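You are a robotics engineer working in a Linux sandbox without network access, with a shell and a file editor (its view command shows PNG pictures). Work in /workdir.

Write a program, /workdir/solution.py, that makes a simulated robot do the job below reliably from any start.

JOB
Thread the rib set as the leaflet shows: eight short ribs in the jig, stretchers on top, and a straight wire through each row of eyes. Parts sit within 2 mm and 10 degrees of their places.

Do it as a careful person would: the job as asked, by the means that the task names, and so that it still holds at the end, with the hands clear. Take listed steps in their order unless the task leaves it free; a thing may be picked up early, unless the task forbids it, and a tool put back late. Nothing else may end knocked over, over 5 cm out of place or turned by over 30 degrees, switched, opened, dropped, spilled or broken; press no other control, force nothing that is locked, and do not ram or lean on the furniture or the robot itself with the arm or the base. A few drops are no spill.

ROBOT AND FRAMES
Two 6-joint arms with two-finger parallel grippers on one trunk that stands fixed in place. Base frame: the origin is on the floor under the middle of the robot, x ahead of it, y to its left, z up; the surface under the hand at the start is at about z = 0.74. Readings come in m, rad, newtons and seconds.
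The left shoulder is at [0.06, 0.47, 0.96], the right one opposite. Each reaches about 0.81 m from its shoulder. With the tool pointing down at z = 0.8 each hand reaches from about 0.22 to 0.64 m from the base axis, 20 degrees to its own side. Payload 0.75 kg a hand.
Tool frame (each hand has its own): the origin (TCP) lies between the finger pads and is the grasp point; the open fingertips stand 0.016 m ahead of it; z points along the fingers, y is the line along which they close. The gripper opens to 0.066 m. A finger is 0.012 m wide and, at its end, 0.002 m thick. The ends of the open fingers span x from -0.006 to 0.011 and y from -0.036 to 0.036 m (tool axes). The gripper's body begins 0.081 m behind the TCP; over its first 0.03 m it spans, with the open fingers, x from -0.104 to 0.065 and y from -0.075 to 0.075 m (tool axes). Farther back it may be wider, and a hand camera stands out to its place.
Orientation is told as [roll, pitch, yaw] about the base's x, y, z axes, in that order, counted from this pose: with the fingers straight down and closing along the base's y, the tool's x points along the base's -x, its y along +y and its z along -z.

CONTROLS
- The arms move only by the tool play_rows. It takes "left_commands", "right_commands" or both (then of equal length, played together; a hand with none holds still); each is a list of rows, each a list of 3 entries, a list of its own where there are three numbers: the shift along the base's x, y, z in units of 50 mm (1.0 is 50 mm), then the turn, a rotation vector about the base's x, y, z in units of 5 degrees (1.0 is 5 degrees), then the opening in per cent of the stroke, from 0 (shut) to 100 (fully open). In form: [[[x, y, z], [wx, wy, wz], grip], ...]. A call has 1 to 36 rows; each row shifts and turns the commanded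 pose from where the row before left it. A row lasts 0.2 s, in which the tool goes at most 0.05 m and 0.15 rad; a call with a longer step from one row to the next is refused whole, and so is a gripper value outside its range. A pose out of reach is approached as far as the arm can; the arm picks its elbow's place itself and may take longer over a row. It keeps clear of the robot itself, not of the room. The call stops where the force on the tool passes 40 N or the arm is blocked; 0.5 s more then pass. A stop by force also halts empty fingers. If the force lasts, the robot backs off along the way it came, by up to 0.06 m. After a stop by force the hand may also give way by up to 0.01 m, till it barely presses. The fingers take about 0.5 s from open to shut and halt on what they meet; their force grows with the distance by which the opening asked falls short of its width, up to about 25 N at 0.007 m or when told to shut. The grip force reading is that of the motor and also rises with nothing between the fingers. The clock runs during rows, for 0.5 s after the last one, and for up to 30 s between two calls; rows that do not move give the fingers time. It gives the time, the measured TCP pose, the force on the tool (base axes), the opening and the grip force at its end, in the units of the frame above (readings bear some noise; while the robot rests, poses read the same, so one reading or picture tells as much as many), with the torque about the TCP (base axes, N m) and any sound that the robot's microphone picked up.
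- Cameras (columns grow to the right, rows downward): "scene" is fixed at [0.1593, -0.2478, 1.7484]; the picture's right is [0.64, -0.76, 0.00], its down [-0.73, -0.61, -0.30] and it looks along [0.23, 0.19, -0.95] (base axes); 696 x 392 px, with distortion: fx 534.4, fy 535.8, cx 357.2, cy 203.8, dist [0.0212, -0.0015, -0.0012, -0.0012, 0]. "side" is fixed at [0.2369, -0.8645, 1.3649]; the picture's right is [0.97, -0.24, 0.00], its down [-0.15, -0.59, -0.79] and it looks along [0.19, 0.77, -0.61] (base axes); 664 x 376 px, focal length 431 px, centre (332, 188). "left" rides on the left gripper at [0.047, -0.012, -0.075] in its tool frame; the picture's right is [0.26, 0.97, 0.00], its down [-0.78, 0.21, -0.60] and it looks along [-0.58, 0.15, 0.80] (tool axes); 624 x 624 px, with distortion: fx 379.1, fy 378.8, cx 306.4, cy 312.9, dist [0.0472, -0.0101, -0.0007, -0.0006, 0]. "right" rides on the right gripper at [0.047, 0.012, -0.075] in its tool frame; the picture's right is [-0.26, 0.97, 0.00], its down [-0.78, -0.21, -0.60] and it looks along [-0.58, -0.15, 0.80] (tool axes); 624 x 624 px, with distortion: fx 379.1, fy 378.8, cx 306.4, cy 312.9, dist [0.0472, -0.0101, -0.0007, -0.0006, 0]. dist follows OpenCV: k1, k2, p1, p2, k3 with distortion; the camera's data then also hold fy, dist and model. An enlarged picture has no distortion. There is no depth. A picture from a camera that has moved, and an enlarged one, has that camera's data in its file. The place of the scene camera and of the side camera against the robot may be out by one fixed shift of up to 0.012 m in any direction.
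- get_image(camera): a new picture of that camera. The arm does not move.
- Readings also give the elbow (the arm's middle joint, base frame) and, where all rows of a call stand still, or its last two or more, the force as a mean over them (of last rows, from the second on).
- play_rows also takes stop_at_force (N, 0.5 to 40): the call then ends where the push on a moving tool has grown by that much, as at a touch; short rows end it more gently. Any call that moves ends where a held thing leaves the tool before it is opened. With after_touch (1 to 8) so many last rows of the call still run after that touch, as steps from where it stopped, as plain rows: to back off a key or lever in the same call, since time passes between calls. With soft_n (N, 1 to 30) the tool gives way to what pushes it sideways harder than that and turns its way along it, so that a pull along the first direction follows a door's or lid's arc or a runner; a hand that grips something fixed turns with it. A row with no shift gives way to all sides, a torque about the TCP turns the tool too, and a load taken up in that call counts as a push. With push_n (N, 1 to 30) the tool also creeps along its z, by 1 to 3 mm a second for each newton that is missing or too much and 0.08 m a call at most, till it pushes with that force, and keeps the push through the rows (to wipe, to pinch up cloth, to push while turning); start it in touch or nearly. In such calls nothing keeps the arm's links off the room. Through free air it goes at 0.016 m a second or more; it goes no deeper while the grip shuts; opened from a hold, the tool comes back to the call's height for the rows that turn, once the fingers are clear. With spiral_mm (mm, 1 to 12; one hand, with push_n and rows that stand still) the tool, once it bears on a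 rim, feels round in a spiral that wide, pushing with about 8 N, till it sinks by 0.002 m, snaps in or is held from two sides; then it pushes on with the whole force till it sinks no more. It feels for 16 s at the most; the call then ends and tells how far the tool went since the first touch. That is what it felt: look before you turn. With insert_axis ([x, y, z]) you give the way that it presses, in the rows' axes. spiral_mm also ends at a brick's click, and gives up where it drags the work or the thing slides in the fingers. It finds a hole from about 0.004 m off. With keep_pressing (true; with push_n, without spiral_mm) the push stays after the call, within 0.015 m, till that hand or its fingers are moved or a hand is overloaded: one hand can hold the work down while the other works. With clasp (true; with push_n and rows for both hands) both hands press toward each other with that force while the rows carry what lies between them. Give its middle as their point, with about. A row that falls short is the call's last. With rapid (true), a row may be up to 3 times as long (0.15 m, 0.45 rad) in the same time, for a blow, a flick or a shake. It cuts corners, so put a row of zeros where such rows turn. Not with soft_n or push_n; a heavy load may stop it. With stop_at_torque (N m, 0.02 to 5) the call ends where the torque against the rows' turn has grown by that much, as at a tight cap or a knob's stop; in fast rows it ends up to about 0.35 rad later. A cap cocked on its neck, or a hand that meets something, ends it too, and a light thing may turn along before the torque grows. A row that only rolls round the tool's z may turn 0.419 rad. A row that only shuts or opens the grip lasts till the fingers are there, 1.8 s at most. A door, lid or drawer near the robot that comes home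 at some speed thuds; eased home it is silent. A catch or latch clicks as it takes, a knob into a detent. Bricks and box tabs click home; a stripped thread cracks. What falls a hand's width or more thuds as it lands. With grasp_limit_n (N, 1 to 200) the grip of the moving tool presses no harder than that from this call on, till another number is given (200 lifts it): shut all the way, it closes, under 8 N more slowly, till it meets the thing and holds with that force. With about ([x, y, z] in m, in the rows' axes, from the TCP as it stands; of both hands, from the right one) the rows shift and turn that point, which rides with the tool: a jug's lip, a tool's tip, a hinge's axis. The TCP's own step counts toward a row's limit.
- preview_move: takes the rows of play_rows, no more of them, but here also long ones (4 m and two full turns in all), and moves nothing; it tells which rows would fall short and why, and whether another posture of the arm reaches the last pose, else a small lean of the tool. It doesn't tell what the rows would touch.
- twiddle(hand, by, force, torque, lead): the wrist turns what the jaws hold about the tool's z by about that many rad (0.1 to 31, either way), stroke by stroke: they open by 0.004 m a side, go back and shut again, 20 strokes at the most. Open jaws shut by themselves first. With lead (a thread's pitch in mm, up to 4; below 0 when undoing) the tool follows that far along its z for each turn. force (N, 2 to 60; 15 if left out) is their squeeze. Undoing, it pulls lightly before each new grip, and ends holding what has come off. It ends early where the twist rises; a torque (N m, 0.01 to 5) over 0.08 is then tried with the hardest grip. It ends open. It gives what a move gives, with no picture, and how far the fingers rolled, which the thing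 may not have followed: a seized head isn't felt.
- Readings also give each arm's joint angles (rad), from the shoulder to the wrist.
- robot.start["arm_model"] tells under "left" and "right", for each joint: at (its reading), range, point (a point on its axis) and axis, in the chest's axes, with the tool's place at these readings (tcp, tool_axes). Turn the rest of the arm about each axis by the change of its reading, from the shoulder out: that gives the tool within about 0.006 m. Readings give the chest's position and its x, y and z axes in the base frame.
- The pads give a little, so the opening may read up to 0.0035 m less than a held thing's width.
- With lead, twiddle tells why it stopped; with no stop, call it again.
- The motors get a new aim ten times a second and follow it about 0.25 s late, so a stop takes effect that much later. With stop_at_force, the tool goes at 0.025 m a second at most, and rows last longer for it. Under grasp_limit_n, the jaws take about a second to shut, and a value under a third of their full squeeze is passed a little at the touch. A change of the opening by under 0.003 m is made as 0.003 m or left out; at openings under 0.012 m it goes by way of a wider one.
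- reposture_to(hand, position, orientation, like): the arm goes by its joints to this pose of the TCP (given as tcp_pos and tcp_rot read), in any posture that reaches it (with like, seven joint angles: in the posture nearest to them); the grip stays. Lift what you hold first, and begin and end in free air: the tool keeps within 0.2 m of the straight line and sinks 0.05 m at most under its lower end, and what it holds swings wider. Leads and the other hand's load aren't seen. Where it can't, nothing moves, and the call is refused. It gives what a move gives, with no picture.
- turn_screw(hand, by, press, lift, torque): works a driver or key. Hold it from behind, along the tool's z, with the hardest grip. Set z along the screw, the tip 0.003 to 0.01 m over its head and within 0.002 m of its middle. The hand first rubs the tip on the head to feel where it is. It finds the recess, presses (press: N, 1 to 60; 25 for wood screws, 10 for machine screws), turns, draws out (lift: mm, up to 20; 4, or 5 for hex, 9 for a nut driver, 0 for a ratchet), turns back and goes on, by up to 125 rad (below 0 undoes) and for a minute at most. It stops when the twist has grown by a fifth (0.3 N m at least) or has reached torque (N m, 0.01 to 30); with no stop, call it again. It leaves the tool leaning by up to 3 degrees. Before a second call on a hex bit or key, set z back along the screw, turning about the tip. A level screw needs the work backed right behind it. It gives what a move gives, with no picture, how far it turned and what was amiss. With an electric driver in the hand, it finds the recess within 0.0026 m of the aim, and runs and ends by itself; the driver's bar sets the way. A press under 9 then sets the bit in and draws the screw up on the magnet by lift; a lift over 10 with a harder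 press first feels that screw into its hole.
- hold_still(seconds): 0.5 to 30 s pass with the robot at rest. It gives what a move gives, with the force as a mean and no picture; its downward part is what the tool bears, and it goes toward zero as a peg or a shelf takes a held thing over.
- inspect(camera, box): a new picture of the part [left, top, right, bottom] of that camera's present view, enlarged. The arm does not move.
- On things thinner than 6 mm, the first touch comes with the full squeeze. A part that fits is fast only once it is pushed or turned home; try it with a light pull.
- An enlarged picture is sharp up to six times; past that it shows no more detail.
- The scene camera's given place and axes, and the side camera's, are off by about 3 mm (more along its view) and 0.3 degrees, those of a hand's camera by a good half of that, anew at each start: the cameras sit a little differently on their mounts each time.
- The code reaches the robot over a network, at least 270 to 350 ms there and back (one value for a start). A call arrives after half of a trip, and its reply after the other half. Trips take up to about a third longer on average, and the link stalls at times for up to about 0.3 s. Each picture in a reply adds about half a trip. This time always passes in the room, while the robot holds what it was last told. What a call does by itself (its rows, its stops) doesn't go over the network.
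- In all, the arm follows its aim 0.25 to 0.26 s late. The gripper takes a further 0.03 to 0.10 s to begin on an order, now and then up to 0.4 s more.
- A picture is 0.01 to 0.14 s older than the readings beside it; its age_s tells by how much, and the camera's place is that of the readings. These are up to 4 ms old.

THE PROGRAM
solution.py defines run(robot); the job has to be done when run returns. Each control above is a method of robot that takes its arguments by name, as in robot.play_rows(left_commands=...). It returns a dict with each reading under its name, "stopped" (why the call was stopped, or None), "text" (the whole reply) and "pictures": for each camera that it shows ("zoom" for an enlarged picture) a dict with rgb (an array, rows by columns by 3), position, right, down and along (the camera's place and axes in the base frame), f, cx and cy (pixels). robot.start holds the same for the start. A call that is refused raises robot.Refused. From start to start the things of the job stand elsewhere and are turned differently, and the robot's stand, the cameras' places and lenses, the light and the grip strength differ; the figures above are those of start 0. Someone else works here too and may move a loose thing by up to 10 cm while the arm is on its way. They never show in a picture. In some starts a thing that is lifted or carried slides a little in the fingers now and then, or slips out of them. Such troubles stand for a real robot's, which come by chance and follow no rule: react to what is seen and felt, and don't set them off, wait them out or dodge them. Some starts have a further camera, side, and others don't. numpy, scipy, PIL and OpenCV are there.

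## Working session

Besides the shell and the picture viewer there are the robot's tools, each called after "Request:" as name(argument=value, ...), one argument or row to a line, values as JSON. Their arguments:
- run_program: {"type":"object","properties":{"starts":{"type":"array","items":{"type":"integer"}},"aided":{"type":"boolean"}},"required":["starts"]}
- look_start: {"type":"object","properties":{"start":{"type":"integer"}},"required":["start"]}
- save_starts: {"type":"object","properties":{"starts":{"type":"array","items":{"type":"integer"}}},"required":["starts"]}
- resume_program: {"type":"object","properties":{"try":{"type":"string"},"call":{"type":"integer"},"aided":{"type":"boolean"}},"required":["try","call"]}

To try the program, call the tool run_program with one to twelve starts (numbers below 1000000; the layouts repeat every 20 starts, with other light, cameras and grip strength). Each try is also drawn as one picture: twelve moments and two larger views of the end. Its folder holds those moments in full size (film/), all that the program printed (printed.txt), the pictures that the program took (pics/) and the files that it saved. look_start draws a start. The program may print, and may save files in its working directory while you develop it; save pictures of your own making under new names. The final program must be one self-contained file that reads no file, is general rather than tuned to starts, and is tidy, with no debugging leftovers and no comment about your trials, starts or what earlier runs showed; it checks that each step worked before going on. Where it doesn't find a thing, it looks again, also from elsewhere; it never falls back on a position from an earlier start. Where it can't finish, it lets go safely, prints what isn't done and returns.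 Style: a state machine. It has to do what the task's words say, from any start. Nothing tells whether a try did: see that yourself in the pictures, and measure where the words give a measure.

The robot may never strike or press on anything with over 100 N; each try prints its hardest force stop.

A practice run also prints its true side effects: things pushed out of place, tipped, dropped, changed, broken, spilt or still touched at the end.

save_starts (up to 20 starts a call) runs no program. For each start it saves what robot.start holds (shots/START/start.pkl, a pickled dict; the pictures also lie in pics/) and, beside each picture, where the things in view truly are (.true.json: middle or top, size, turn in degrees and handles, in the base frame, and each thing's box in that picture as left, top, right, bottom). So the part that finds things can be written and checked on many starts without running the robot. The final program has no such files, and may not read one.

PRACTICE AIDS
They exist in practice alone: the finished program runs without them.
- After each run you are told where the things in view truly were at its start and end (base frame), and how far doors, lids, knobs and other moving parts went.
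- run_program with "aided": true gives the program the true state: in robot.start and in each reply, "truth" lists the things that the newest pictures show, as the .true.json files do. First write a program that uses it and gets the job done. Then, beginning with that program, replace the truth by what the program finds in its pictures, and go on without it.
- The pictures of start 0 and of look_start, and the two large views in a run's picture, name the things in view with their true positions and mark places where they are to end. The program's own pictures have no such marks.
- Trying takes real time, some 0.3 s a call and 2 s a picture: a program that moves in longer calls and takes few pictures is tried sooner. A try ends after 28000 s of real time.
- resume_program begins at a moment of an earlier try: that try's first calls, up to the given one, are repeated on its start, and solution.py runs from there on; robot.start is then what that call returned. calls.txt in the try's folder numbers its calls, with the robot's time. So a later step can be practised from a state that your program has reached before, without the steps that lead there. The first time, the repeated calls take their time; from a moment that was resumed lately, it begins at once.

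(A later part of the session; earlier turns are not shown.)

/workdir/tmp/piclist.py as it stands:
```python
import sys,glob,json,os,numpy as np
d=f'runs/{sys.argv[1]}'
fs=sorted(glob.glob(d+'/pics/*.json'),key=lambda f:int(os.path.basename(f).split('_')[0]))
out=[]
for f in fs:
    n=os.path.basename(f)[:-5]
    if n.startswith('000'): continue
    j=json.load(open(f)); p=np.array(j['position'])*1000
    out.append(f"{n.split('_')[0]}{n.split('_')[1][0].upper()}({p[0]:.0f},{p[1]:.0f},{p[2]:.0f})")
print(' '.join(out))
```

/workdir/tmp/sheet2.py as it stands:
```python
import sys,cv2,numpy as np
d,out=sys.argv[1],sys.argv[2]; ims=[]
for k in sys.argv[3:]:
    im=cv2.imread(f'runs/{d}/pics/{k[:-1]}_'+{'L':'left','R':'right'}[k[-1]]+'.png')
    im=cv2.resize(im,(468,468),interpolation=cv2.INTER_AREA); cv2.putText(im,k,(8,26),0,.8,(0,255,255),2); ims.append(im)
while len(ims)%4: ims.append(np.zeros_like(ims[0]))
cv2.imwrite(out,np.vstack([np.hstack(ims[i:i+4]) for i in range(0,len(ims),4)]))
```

View /workdir/tmp/s1.png

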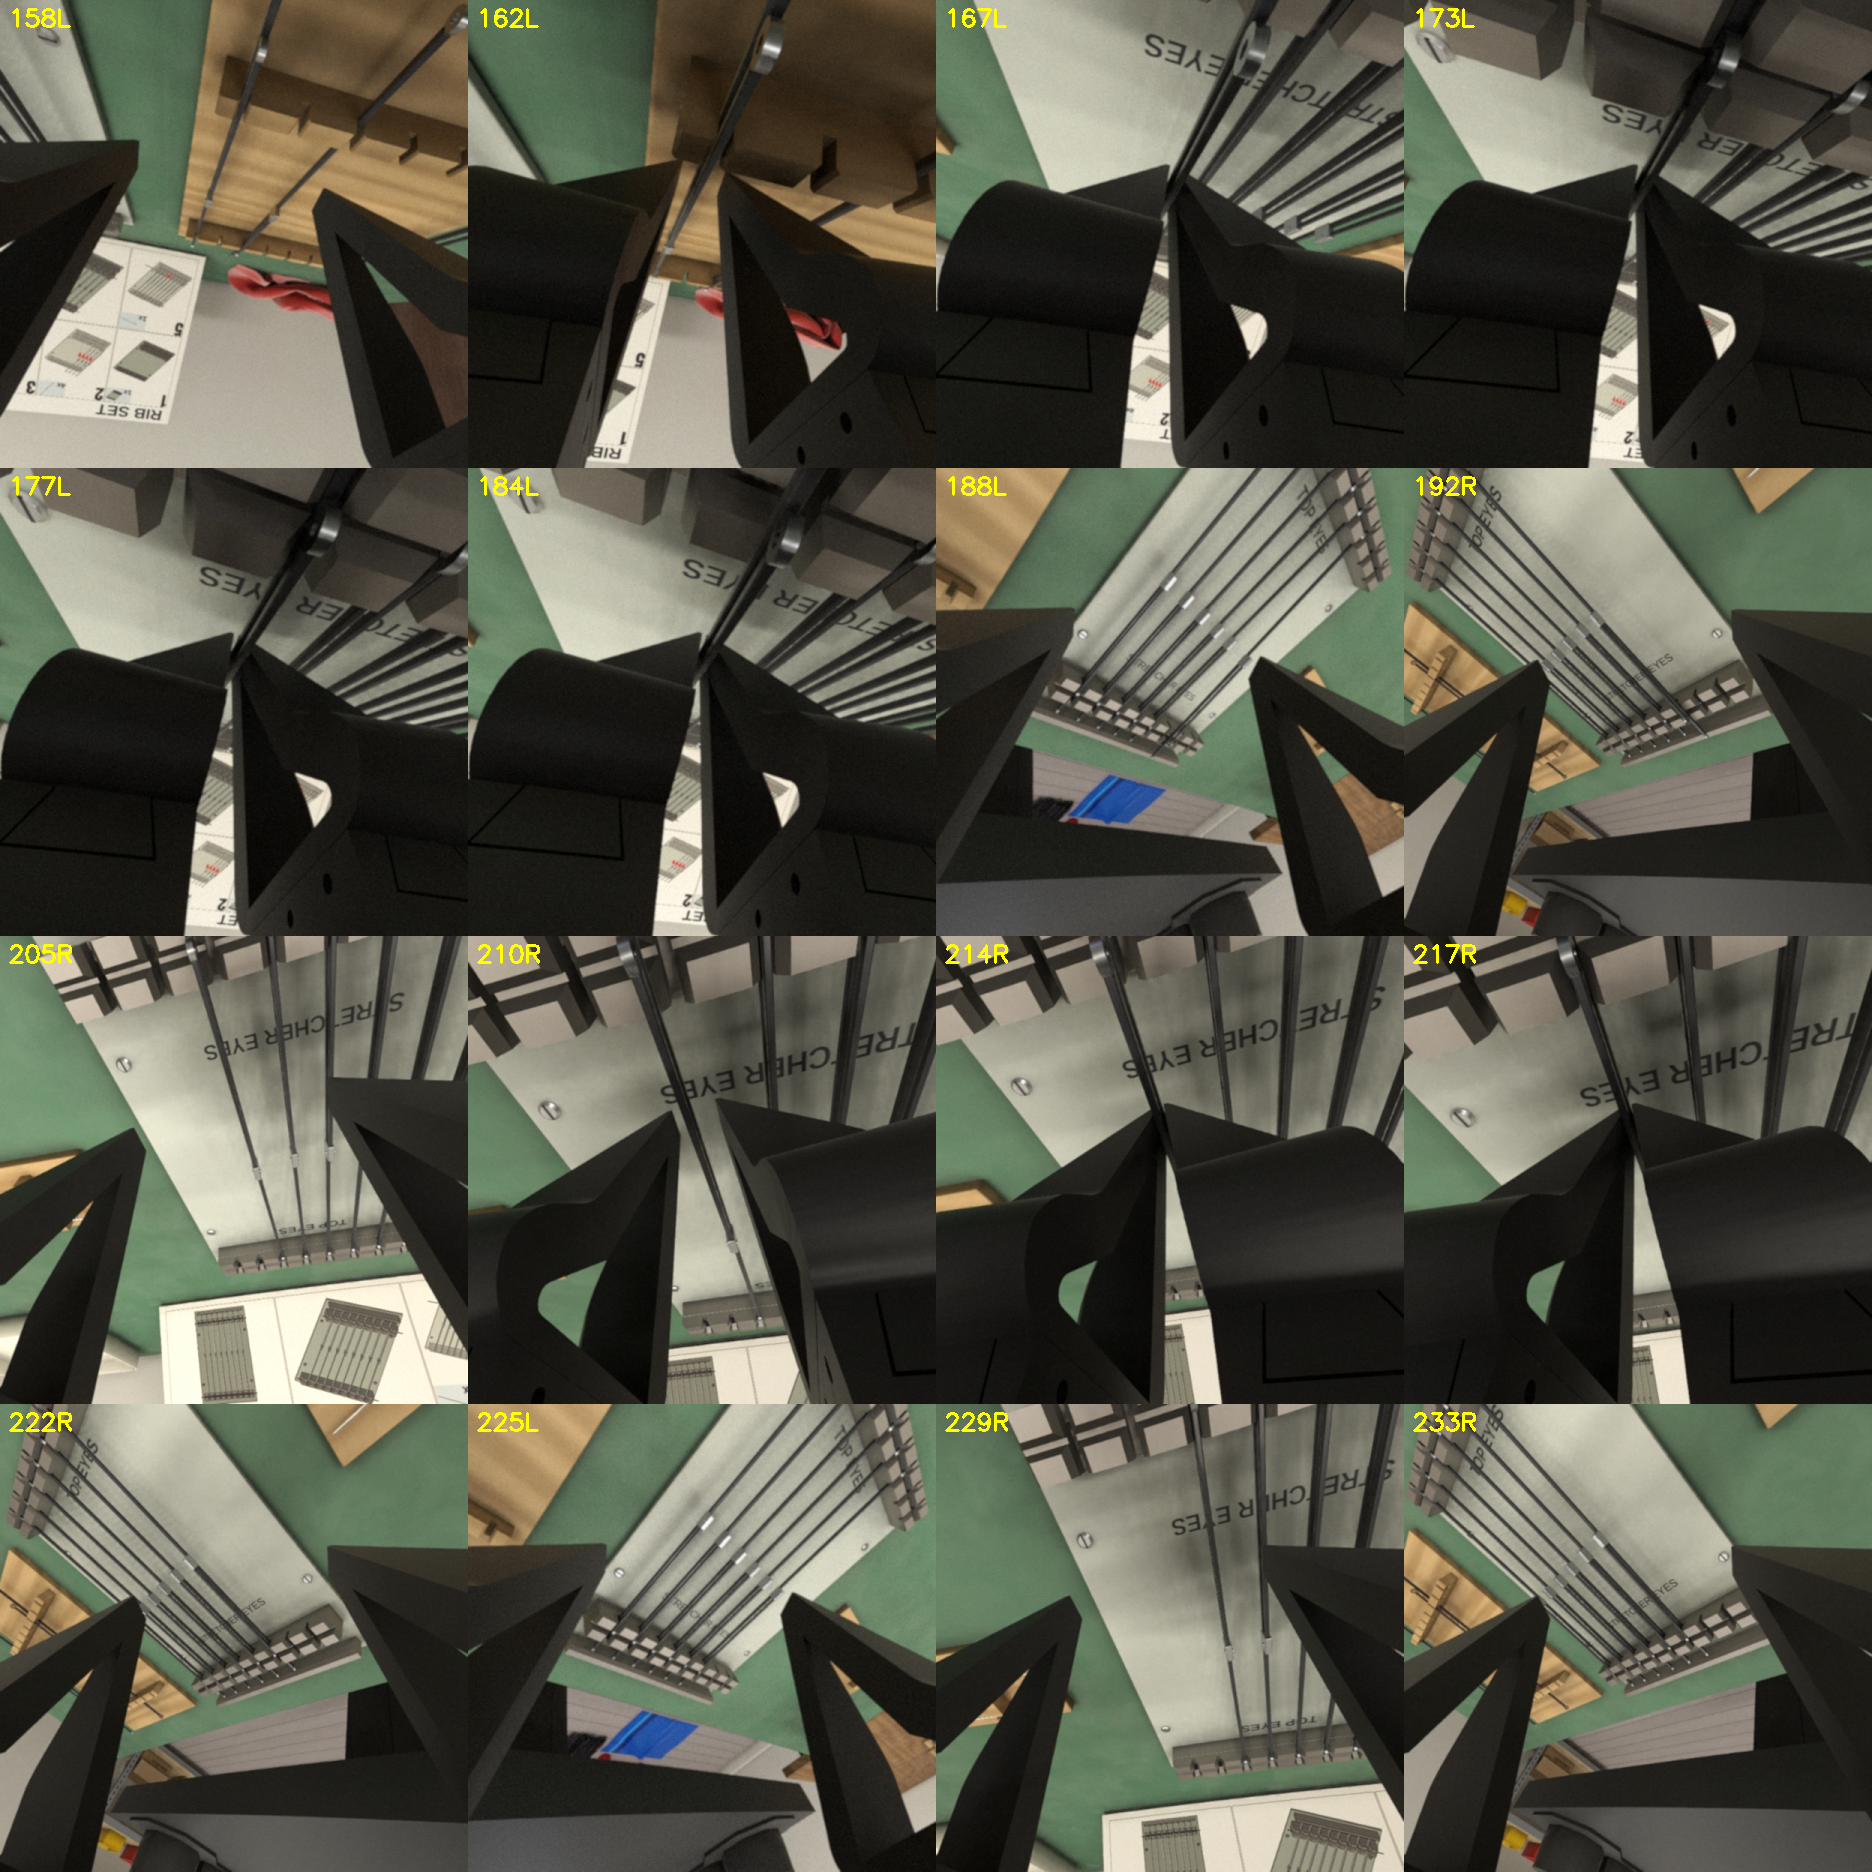

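```bash
cd /workdir && python3 tmp/sheet2.py 046_start542932 tmp/s2.png 218R 223R 227R 231L 233L 236R 350L 353R 355R 359L 425L 428R; python3 tmp/piclist.py 045_start421821; echo;  python3 tmp/piclist.py 045_start498528
```

```text
005L(406,173,966) 010R(412,-198,963) 014L(352,76,965) 017L(402,423,966) 020L(306,291,904) 023L(301,290,850) 029L(300,47,877) 032L(301,47,850) 038L(408,163,967) 043R(415,-204,963) 048L(512,219,907) 051L(517,219,853) 058L(301,24,880) 063L(300,25,850) 068L(409,163,966) 072R(415,-204,963) 076L(293,244,901) 079L(296,242,846) 084L(296,4,874) 090L(295,3,845) 095L(409,163,968) 099R(415,-206,963) 103L(306,316,904) 106L(303,315,850) 111L(302,-20,878) 114L(302,-20,849) 119L(409,164,967) 122R(416,-204,962) 126L(284,219,897) 130L(289,219,842) 134L(288,-41,871) 141L(289,-42,841) 145L(408,164,966) 149R(415,-205,963) 153L(264,146,884) 156L(277,147,831) 161L(276,-64,860) 165L(278,-63,832) 169L(409,164,966) 173R(415,-204,964) 176L(231,171,851) 179L(262,170,805) 184L(263,-85,832) 188L(264,-89,807) 193L(409,164,967) 196R(414,-204,964) 200L(384,291,902) 203L(383,292,848) 210R(420,-166,939) 212R(370,-167,941) 215R(370,-148,884) 222R(280,-90,850) 226R(280,-90,824) 230R(414,-206,963) 234L(409,165,966) 237R(423,-200,962) 240L(417,158,965) 244R(582,-547,956) 246S(210,99,1769) 247S(-312,-952,2079) 249R(282,-137,1103) 251R(525,-320,972) 254L(282,137,1105) 257R(277,-334,962) 260R(381,-318,1103) 262R(533,-353,976) 265L(381,316,1104) 268R(264,-295,965) 272L(408,169,969) 275R(409,-203,967) 277R(283,-374,964) 279S(210,99,1769) 280S(-312,-952,2079) 282R(282,-137,1103) 284R(525,-330,975) 286R(310,-379,966) 288R(423,-359,914) 291R(418,-340,861) 296R(434,-334,874) 298R(549,-124,889) 300R(551,-227,875) 312R(486,-195,926) 315R(580,-194,930) 325L(460,68,917) 327L(571,102,921) 329L(571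,102,921) 334L(458,56,918) 336L(566,58,915) 339R(476,-107,924) 341R(594,-104,919) 344L(409,165,966) 348R(415,-205,965) 350R(304,-372,963) 352R(529,-306,978) 354R(450,-330,913) 357R(448,-322,857) 363R(431,-327,872) 365R(324,-108,889) 367R(321,-209,874) 380R(387,-145,932) 382R(269,-189,928) 392L(372,62,922) 394L(260,62,925) 396L(260,62,926) 400L(372,62,920) 402L(261,62,926) 405R(385,-103,935) 407R(268,-101,929) 410L(408,164,966) 414R(415,-205,964)

005L(509,222,962) 010R(456,-136,964) 014L(457,142,964) 017L(464,468,961) 019L(545,274,907) 023L(558,276,854) 030L(405,120,889) 035L(406,120,862) 041L(518,215,960) 046R(440,-136,964) 051L(533,347,905) 054L(552,349,852) 061L(408,100,887) 065R(443,-138,964) 069L(407,98,888) 073L(408,97,863) 079L(516,210,958) 083R(438,-141,967) 086L(351,364,903) 090L(349,367,848) 096L(377,84,879) 102L(378,82,851) 107L(516,215,960) 111R(439,-137,964) 115L(349,345,902) 118L(350,342,849) 123L(371,63,877) 127L(371,60,851) 132L(518,214,961) 135R(441,-138,964) 139L(350,295,904) 142L(351,294,849) 147L(368,39,879) 150L(368,39,851) 154L(519,214,960) 158R(442,-136,962) 161L(339,270,898) 165L(345,272,843) 169L(360,19,875) 173L(359,19,846) 178L(518,215,962) 181R(440,-137,966) 185L(330,225,892) 188L(342,226,837) 192L(349,0,867) 195L(349,-2,839) 200L(518,214,961) 203R(442,-137,963) 207L(320,201,884) 210L(337,203,832) 214L(339,-22,863) 222L(342,-22,836) 226L(519,214,960) 229R(442,-134,963) 232R(442,-135,963) 235L(516,215,960) 238R(396,-291,962) 241R(578,-173,964) 243R(543,-292,905) 246R(534,-273,856) 251R(515,-282,871) 253R(574,-93,883) 255R(555,-193,875) 270R(505,-94,915) 272R(614,-117,917) 283L(568,154,914) 287L(632,132,912) 289L(632,132,911) 294L(567,155,914) 298L(630,133,911) 301R(514,-52,915) 303R(614,-119,916) 306L(518,214,960) 310R(443,-136,964) 312R(397,-312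,964) 314R(580,-171,967) 316R(498,-285,907) 321R(492,-272,852) 326R(510,-265,868) 328R(390,-40,877) 331R(367,-139,862) 343R(416,-77,921) 345R(298,-100,919) 356L(464,126,922) 358L(358,147,922) 360L(357,147,922) 362L(357,147,923) 366L(464,126,923) 368L(358,147,922) 372R(417,-79,920) 374R(317,-13,918) 377L(518,214,961) 380R(442,-136,964)
```

View /workdir/tmp/s2.png

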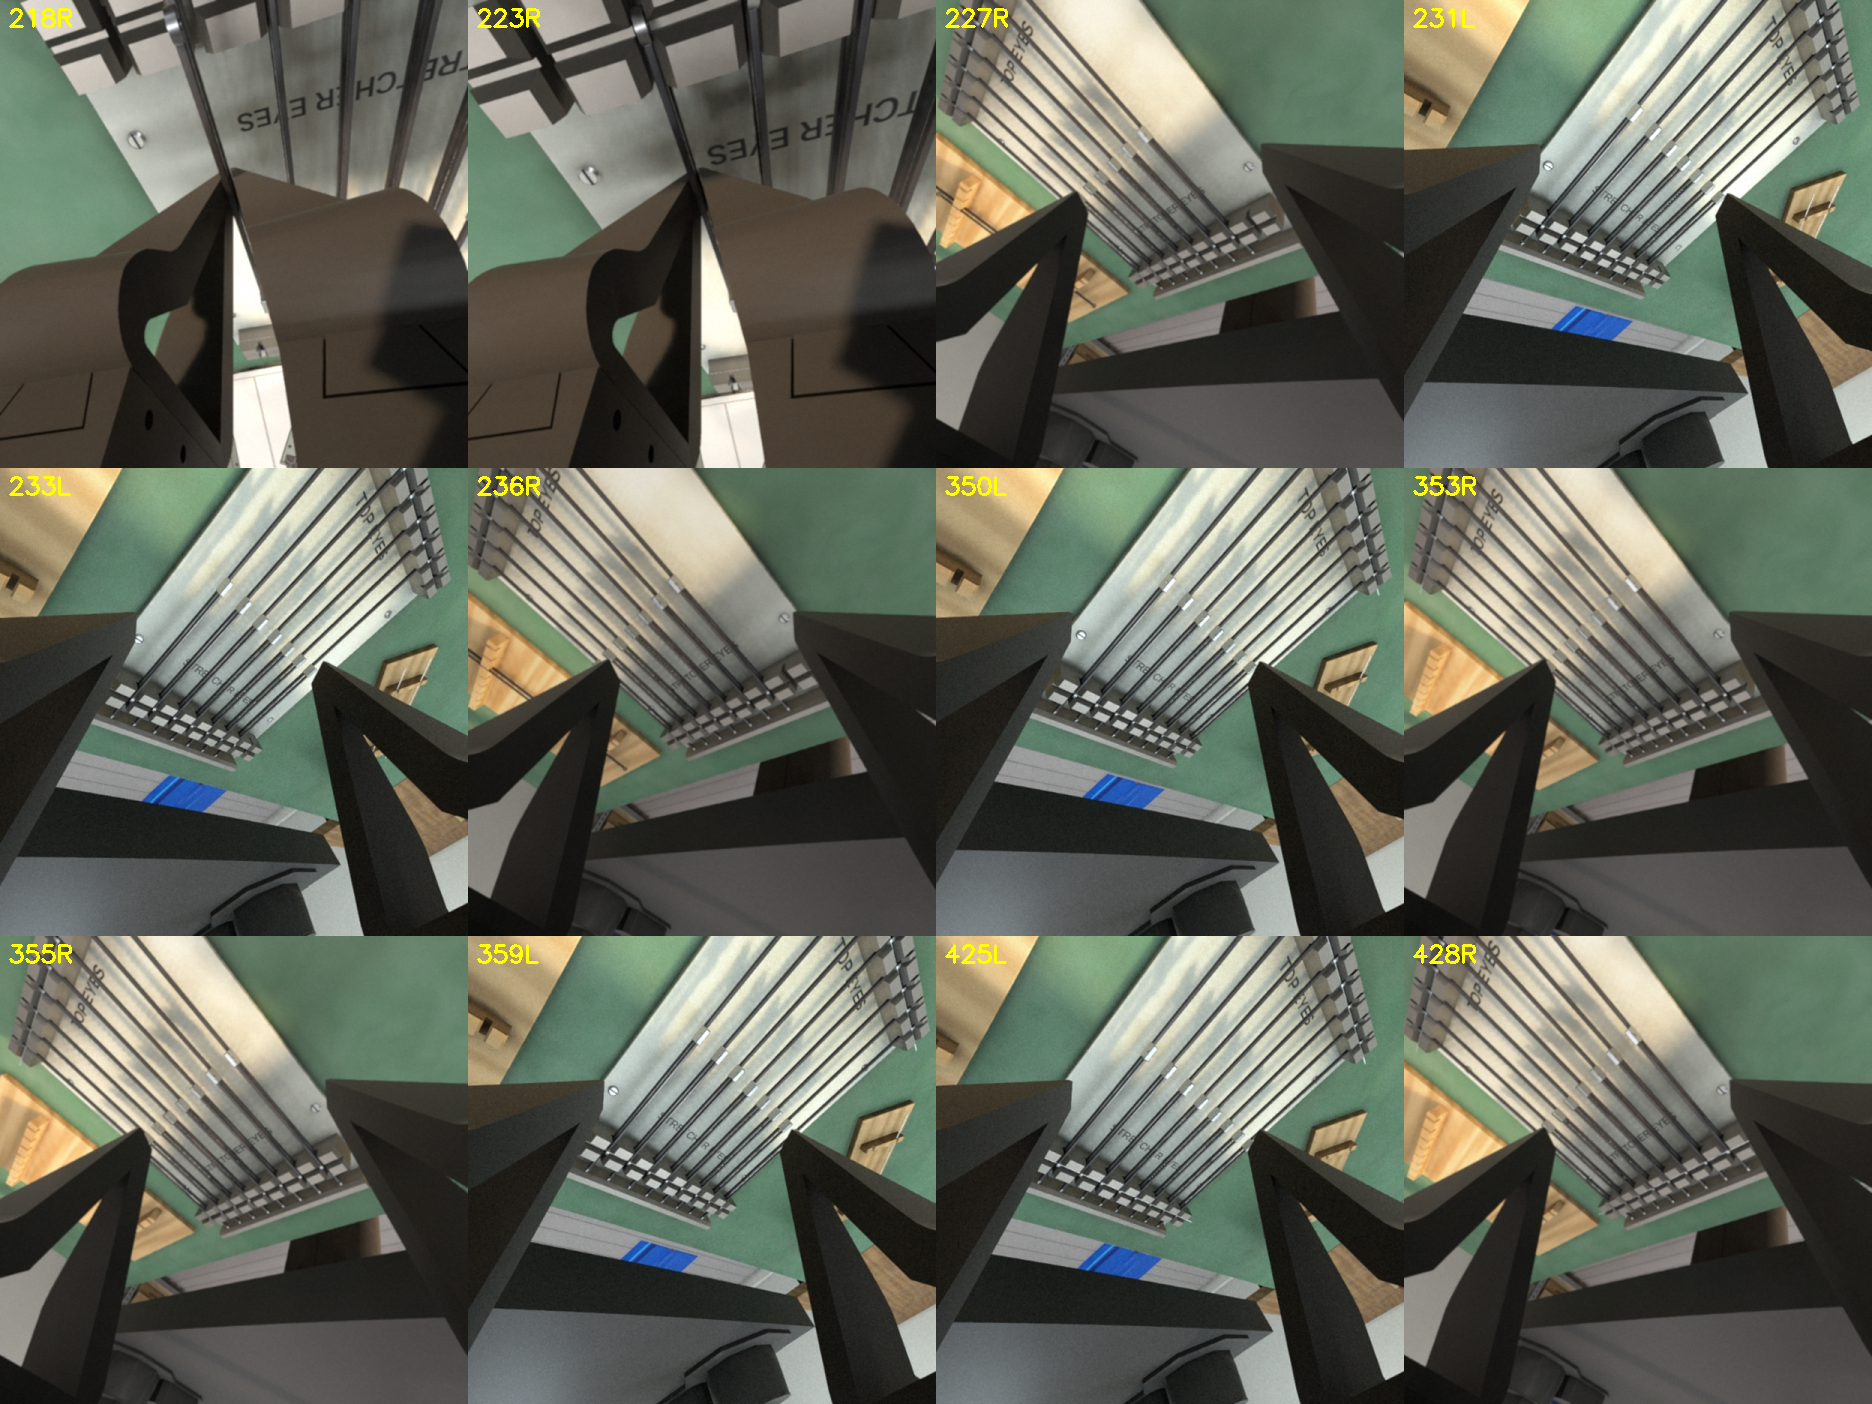

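```bash
cd /workdir && python3 tmp/sheet2.py 045_start421821 tmp/s3.png 230R 234L 244R 251R 257R 260R 262R 268R 277R 284R 286R 288R; cat src/p5_bench.py
```

```text
# -------------------------------------------------------------------------------------------------------- the bench

class Bench:
    """The two arms and the things on the table, with the ways to move, look and grasp that the job needs."""

    def __init__(self, robot):
        self.robot, self.atlas = robot, Atlas()
        self.setbacks, self.chance = 0, np.random.default_rng(0)
        self.left, self.right = self.arms = Arm(robot, "left"), Arm(robot, "right")
        self.left.mate, self.right.mate = self.right, self.left
        self.jig = Thing("jig", jig_shape(), "metal", (160, 105), COMB_MASK)
        self.rack = Thing("rib holder", rack_shape(), "wood", (150, 102.5))
        self.wire_rack = Thing("wire holder", wire_rack_shape(), "wood", (115, 37.5))

    def free_arms(self):
        return [arm for arm in self.arms if not arm.load]

    def whim(self, *shape):
        """Noise that grows with the setbacks in a row, so that a step is not tried in the same way again."""
        return min(self.setbacks, 3) * self.chance.uniform(-1, 1, shape)

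    def park(self, *arms):
        for arm in arms:
            spot = shift(290, 470 * arm.side, 960) @ DOWN
            if arm.miss(spot)[0] > 30:
                arm.travel(spot)

    def visit(self, arm, thing, relative, opening=None):
        """Sends the other arm aside and this one to a pose that is given in a thing's frame."""
        self.make_sure(arm, thing, relative)
        self.park(arm.mate)
        arm.travel(self.atlas.goal(thing, arm, relative), opening)

    def ease(self, arm, thing, *poses):
        """How comfortably an arm holds these poses in a thing's frame; below zero it can't."""
        clearance = min(apply(relative, GRIPPER_BODY)[:, 2].min() for relative in poses) - 25
        return min(arm.room(*[thing.rest @ relative for relative in poses]), clearance / 100, 0.4)

    def ease_of_taking(self, arm, part, grip):
        above = self.ease(arm, part.thing, part.place @ grip @ shift(z=-55))
        return min(self.ease(arm, part.thing, part.place @ grip), above + 0.1)

    # ----------------------------------------------------------------------------------------------------- looking

    def vantage(self, arms, thing, spots, targets):
        """An arm and an easy pose with its camera at one of the spots, the earlier the better, to see the targets."""
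        options, spots = [], self.whim(len(spots), 3) * (10, 10, 4) + spots
        ranks = np.arange(len(spots)) + 4 * self.whim(len(spots))
        for arm, (rank, spot), attitude in itertools.product(arms, zip(ranks, spots), ATTITUDES):
            relative = shift(*spot) @ attitude @ shift(*-arm.mount[:3, 3])
            ease = self.ease(arm, thing, relative)
            if ease > 0.03 and (not arm.load or arm.headroom(thing.rest @ relative) > 0):
                way = np.abs(arm.solve(thing.rest @ relative) - arm.joints).max()
                options.append((min(ease, 0.25) - 0.01 * rank - 0.03 * way, arm, relative))
        if not options:
            raise Trouble(f"no hand can look at that part of the {thing.name}")
        return max(options, key=lambda option: option[0] + 2 * option[1].sees(option[2], targets).mean())[1:]

    def look_from(self, arm, thing, relative):
        arm.travel(self.atlas.goal(thing, arm, relative), None if arm.load else STROKE)
        return arm.view()

    def guesses(self, thing):
        """Yields once for the thing's last known place, then for each place that a search of the table suggests."""
        if thing.rest is not None:
            yield
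        self.park(*self.arms)
        fixed = [name for name in self.robot.start["pictures"] if name not in ("left", "right")]
        views = [View(self.robot.get_image(camera=name)["pictures"][name]) for name in fixed]
        arms = sorted(self.free_arms(), key=lambda arm: arm.side, reverse=thing is self.rack)
        for (x, y, z), arm in itertools.product(((330, 150, 1030), (430, 330, 1030)), arms):
            self.park(arm.mate)
            arm.travel(shift(x, y * arm.side, z) @ DOWN, STROKE)
            views.append(arm.view())
            if thing.place_by(ColourMap(views)):
                yield

    def slant(self, thing, arms, sides, along=0):
        """A slanting view of all that lies in a thing, from one of these sides, and the thing's pose to the camera."""
        length, width = thing.half_size
        targets = list(itertools.product(np.linspace(-0.8, 0.8, 5) * length, np.linspace(-0.8, 0.8, 5) * width, [20]))
        spots = [(along + x, side * (width + 75), 225) for x in (0, -60) for side in sides]
        arm, relative = self.vantage(arms, thing, spots, targets)
        self.park(arm.mate)
        view = self.look_from(arm, thing, relative)
        return view, self.locate(thing, view)

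    def overview(self, thing, arms):
        """A slanting view of a thing, wherever that stands now."""
        for _, along in zip(self.guesses(thing), (0, 40, -40, 70, -70)):
            with contextlib.suppress(Trouble):
                return self.slant(thing, arms, (1, -1), along)
        raise Trouble(f"the {thing.name} is not to be found")

    def overviews(self, thing, arms):
        """Slanting views from both sides, if they can be had: together they tell a raised part from a shifted one."""
        sights = [self.overview(thing, arms)]
        with contextlib.suppress(Trouble):
            sights.append(self.slant(thing, self.free_arms(), [-np.sign(inverse(sights[0][1])[1, 3])]))
        return sights

    def make_sure(self, arm, thing, relative):
        """Lets an arm look at a thing from afar, if it knows too little to go to this pose."""
        if self.atlas.doubt(thing, arm, arm.solve(thing.rest @ relative)) > Atlas.SURE:
            self.overview(thing, [arm])

    def locate(self, thing, view):
        frame = self.atlas.sight(thing, view)
        if frame is None:
            raise Trouble(f"the {thing.name} is not where it was")
        return frame

    def expected(self, thing, view):
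        return inverse(view.place) @ self.atlas.expect(thing, view.arm, view.joints)[0]

    def ribs_in(self, thing, seats, arms):
        """The rib at each of these seats, or None."""
        sights = self.overviews(thing, arms)
        return [Rib.find(thing, seat, sights) for seat in seats]

    # ---------------------------------------------------------------------------------------------------- grasping

    def aim_at(self, part, sights, doubt=Part.KNOWN):
        if not part.fit(sights, doubt):
            raise Trouble(f"the {part.name} is not where it was")

    def take(self, arm, part, grip):
        self.visit(arm, part.thing, part.place @ grip @ shift(z=-55), STROKE)
        view = arm.view()
        self.aim_at(part, [(view, self.locate(part.thing, view))])
        self.close_on(arm, part, grip)
        part.thing.disturb(1)

    def close_on(self, arm, part, grip):
        arm.grip(15)
        goal = self.atlas.goal(part.thing, arm, part.place @ grip)
        arm.move(goal @ shift(z=-14), goal, pace=14)
        arm.settle(goal, 2, 0.012)
        view = arm.view()
        self.atlas.sight(part.thing, view)
        part.fit([(view, self.expected(part.thing, view))])
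        arm.settle(self.atlas.goal(part.thing, arm, part.place @ grip), 1.5, part.most_skew)
        arm.squeeze = part.squeeze
        arm.grip(0)
        if arm.width < part.least_width:
            raise Trouble(f"the fingers missed the {part.name}")
        arm.load = part
        part.pinch(inverse(self.atlas.hand(part.thing, arm)) @ part.place)

    def inspect_load(self, arm):
        """Checks how the held part has sunk or turned between the pads, and gives that view with the part masked."""
        part, view, camera, hold = arm.load, arm.view(), inverse(arm.mount), shift(arm.load.hold())
        combs = [(COMB_MASK, inverse(self.atlas.hand(self.jig, arm)))]
        fit = Fit(part.shape, [(view, camera)], part.in_tool, carry(hold, part.play), combs, part.marks)
        if fit.count > 10 and fit.share < 0.4:
            raise Trouble(f"the {part.name} does not show between the fingers")
        change = to_twist(inverse(part.in_tool @ hold) @ fit.pose @ hold) * (0, 0, 1, 0, 1, 1)
        change[4] -= np.clip(change[4], -0.025, 0.025)      # what the view can't tell from its own error
        part.in_tool = part.in_tool @ hold @ from_twist(change) @ inverse(hold)
        view.hidden.append((part.mask, camera @ fit.pose))
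        return view

    def holding(self, arm, place):
        """The reading at which the arm holds its load at this place in the jig's frame."""
        return self.atlas.goal(self.jig, arm, place @ inverse(arm.load.in_tool))

    def put_back(self, arm):
        """Lays the load down gently where it was taken from."""
        part = arm.load
        above, down = (shift(z=z) @ part.place @ inverse(part.in_tool) for z in (30, 0))
        self.park(arm.mate)
        if self.atlas.sight(part.thing, self.look_from(arm, part.thing, above)) is None:
            with contextlib.suppress(Trouble):
                self.overview(part.thing, [arm])
            self.atlas.sight(part.thing, self.look_from(arm, part.thing, above))
        self.lower(arm, part.thing, down)
        arm.let_go()

    def lower(self, arm, thing, relative):
        """Lines the hand up over a pose in a thing's frame, and brings it down slowly."""
        above = self.atlas.goal(thing, arm, shift(z=13) @ relative)
        arm.move(above, pace=8)
        arm.settle(above)
        arm.move(self.atlas.goal(thing, arm, shift(z=-0.3) @ relative), pace=3, free=False)
        thing.disturb(0.3)
```

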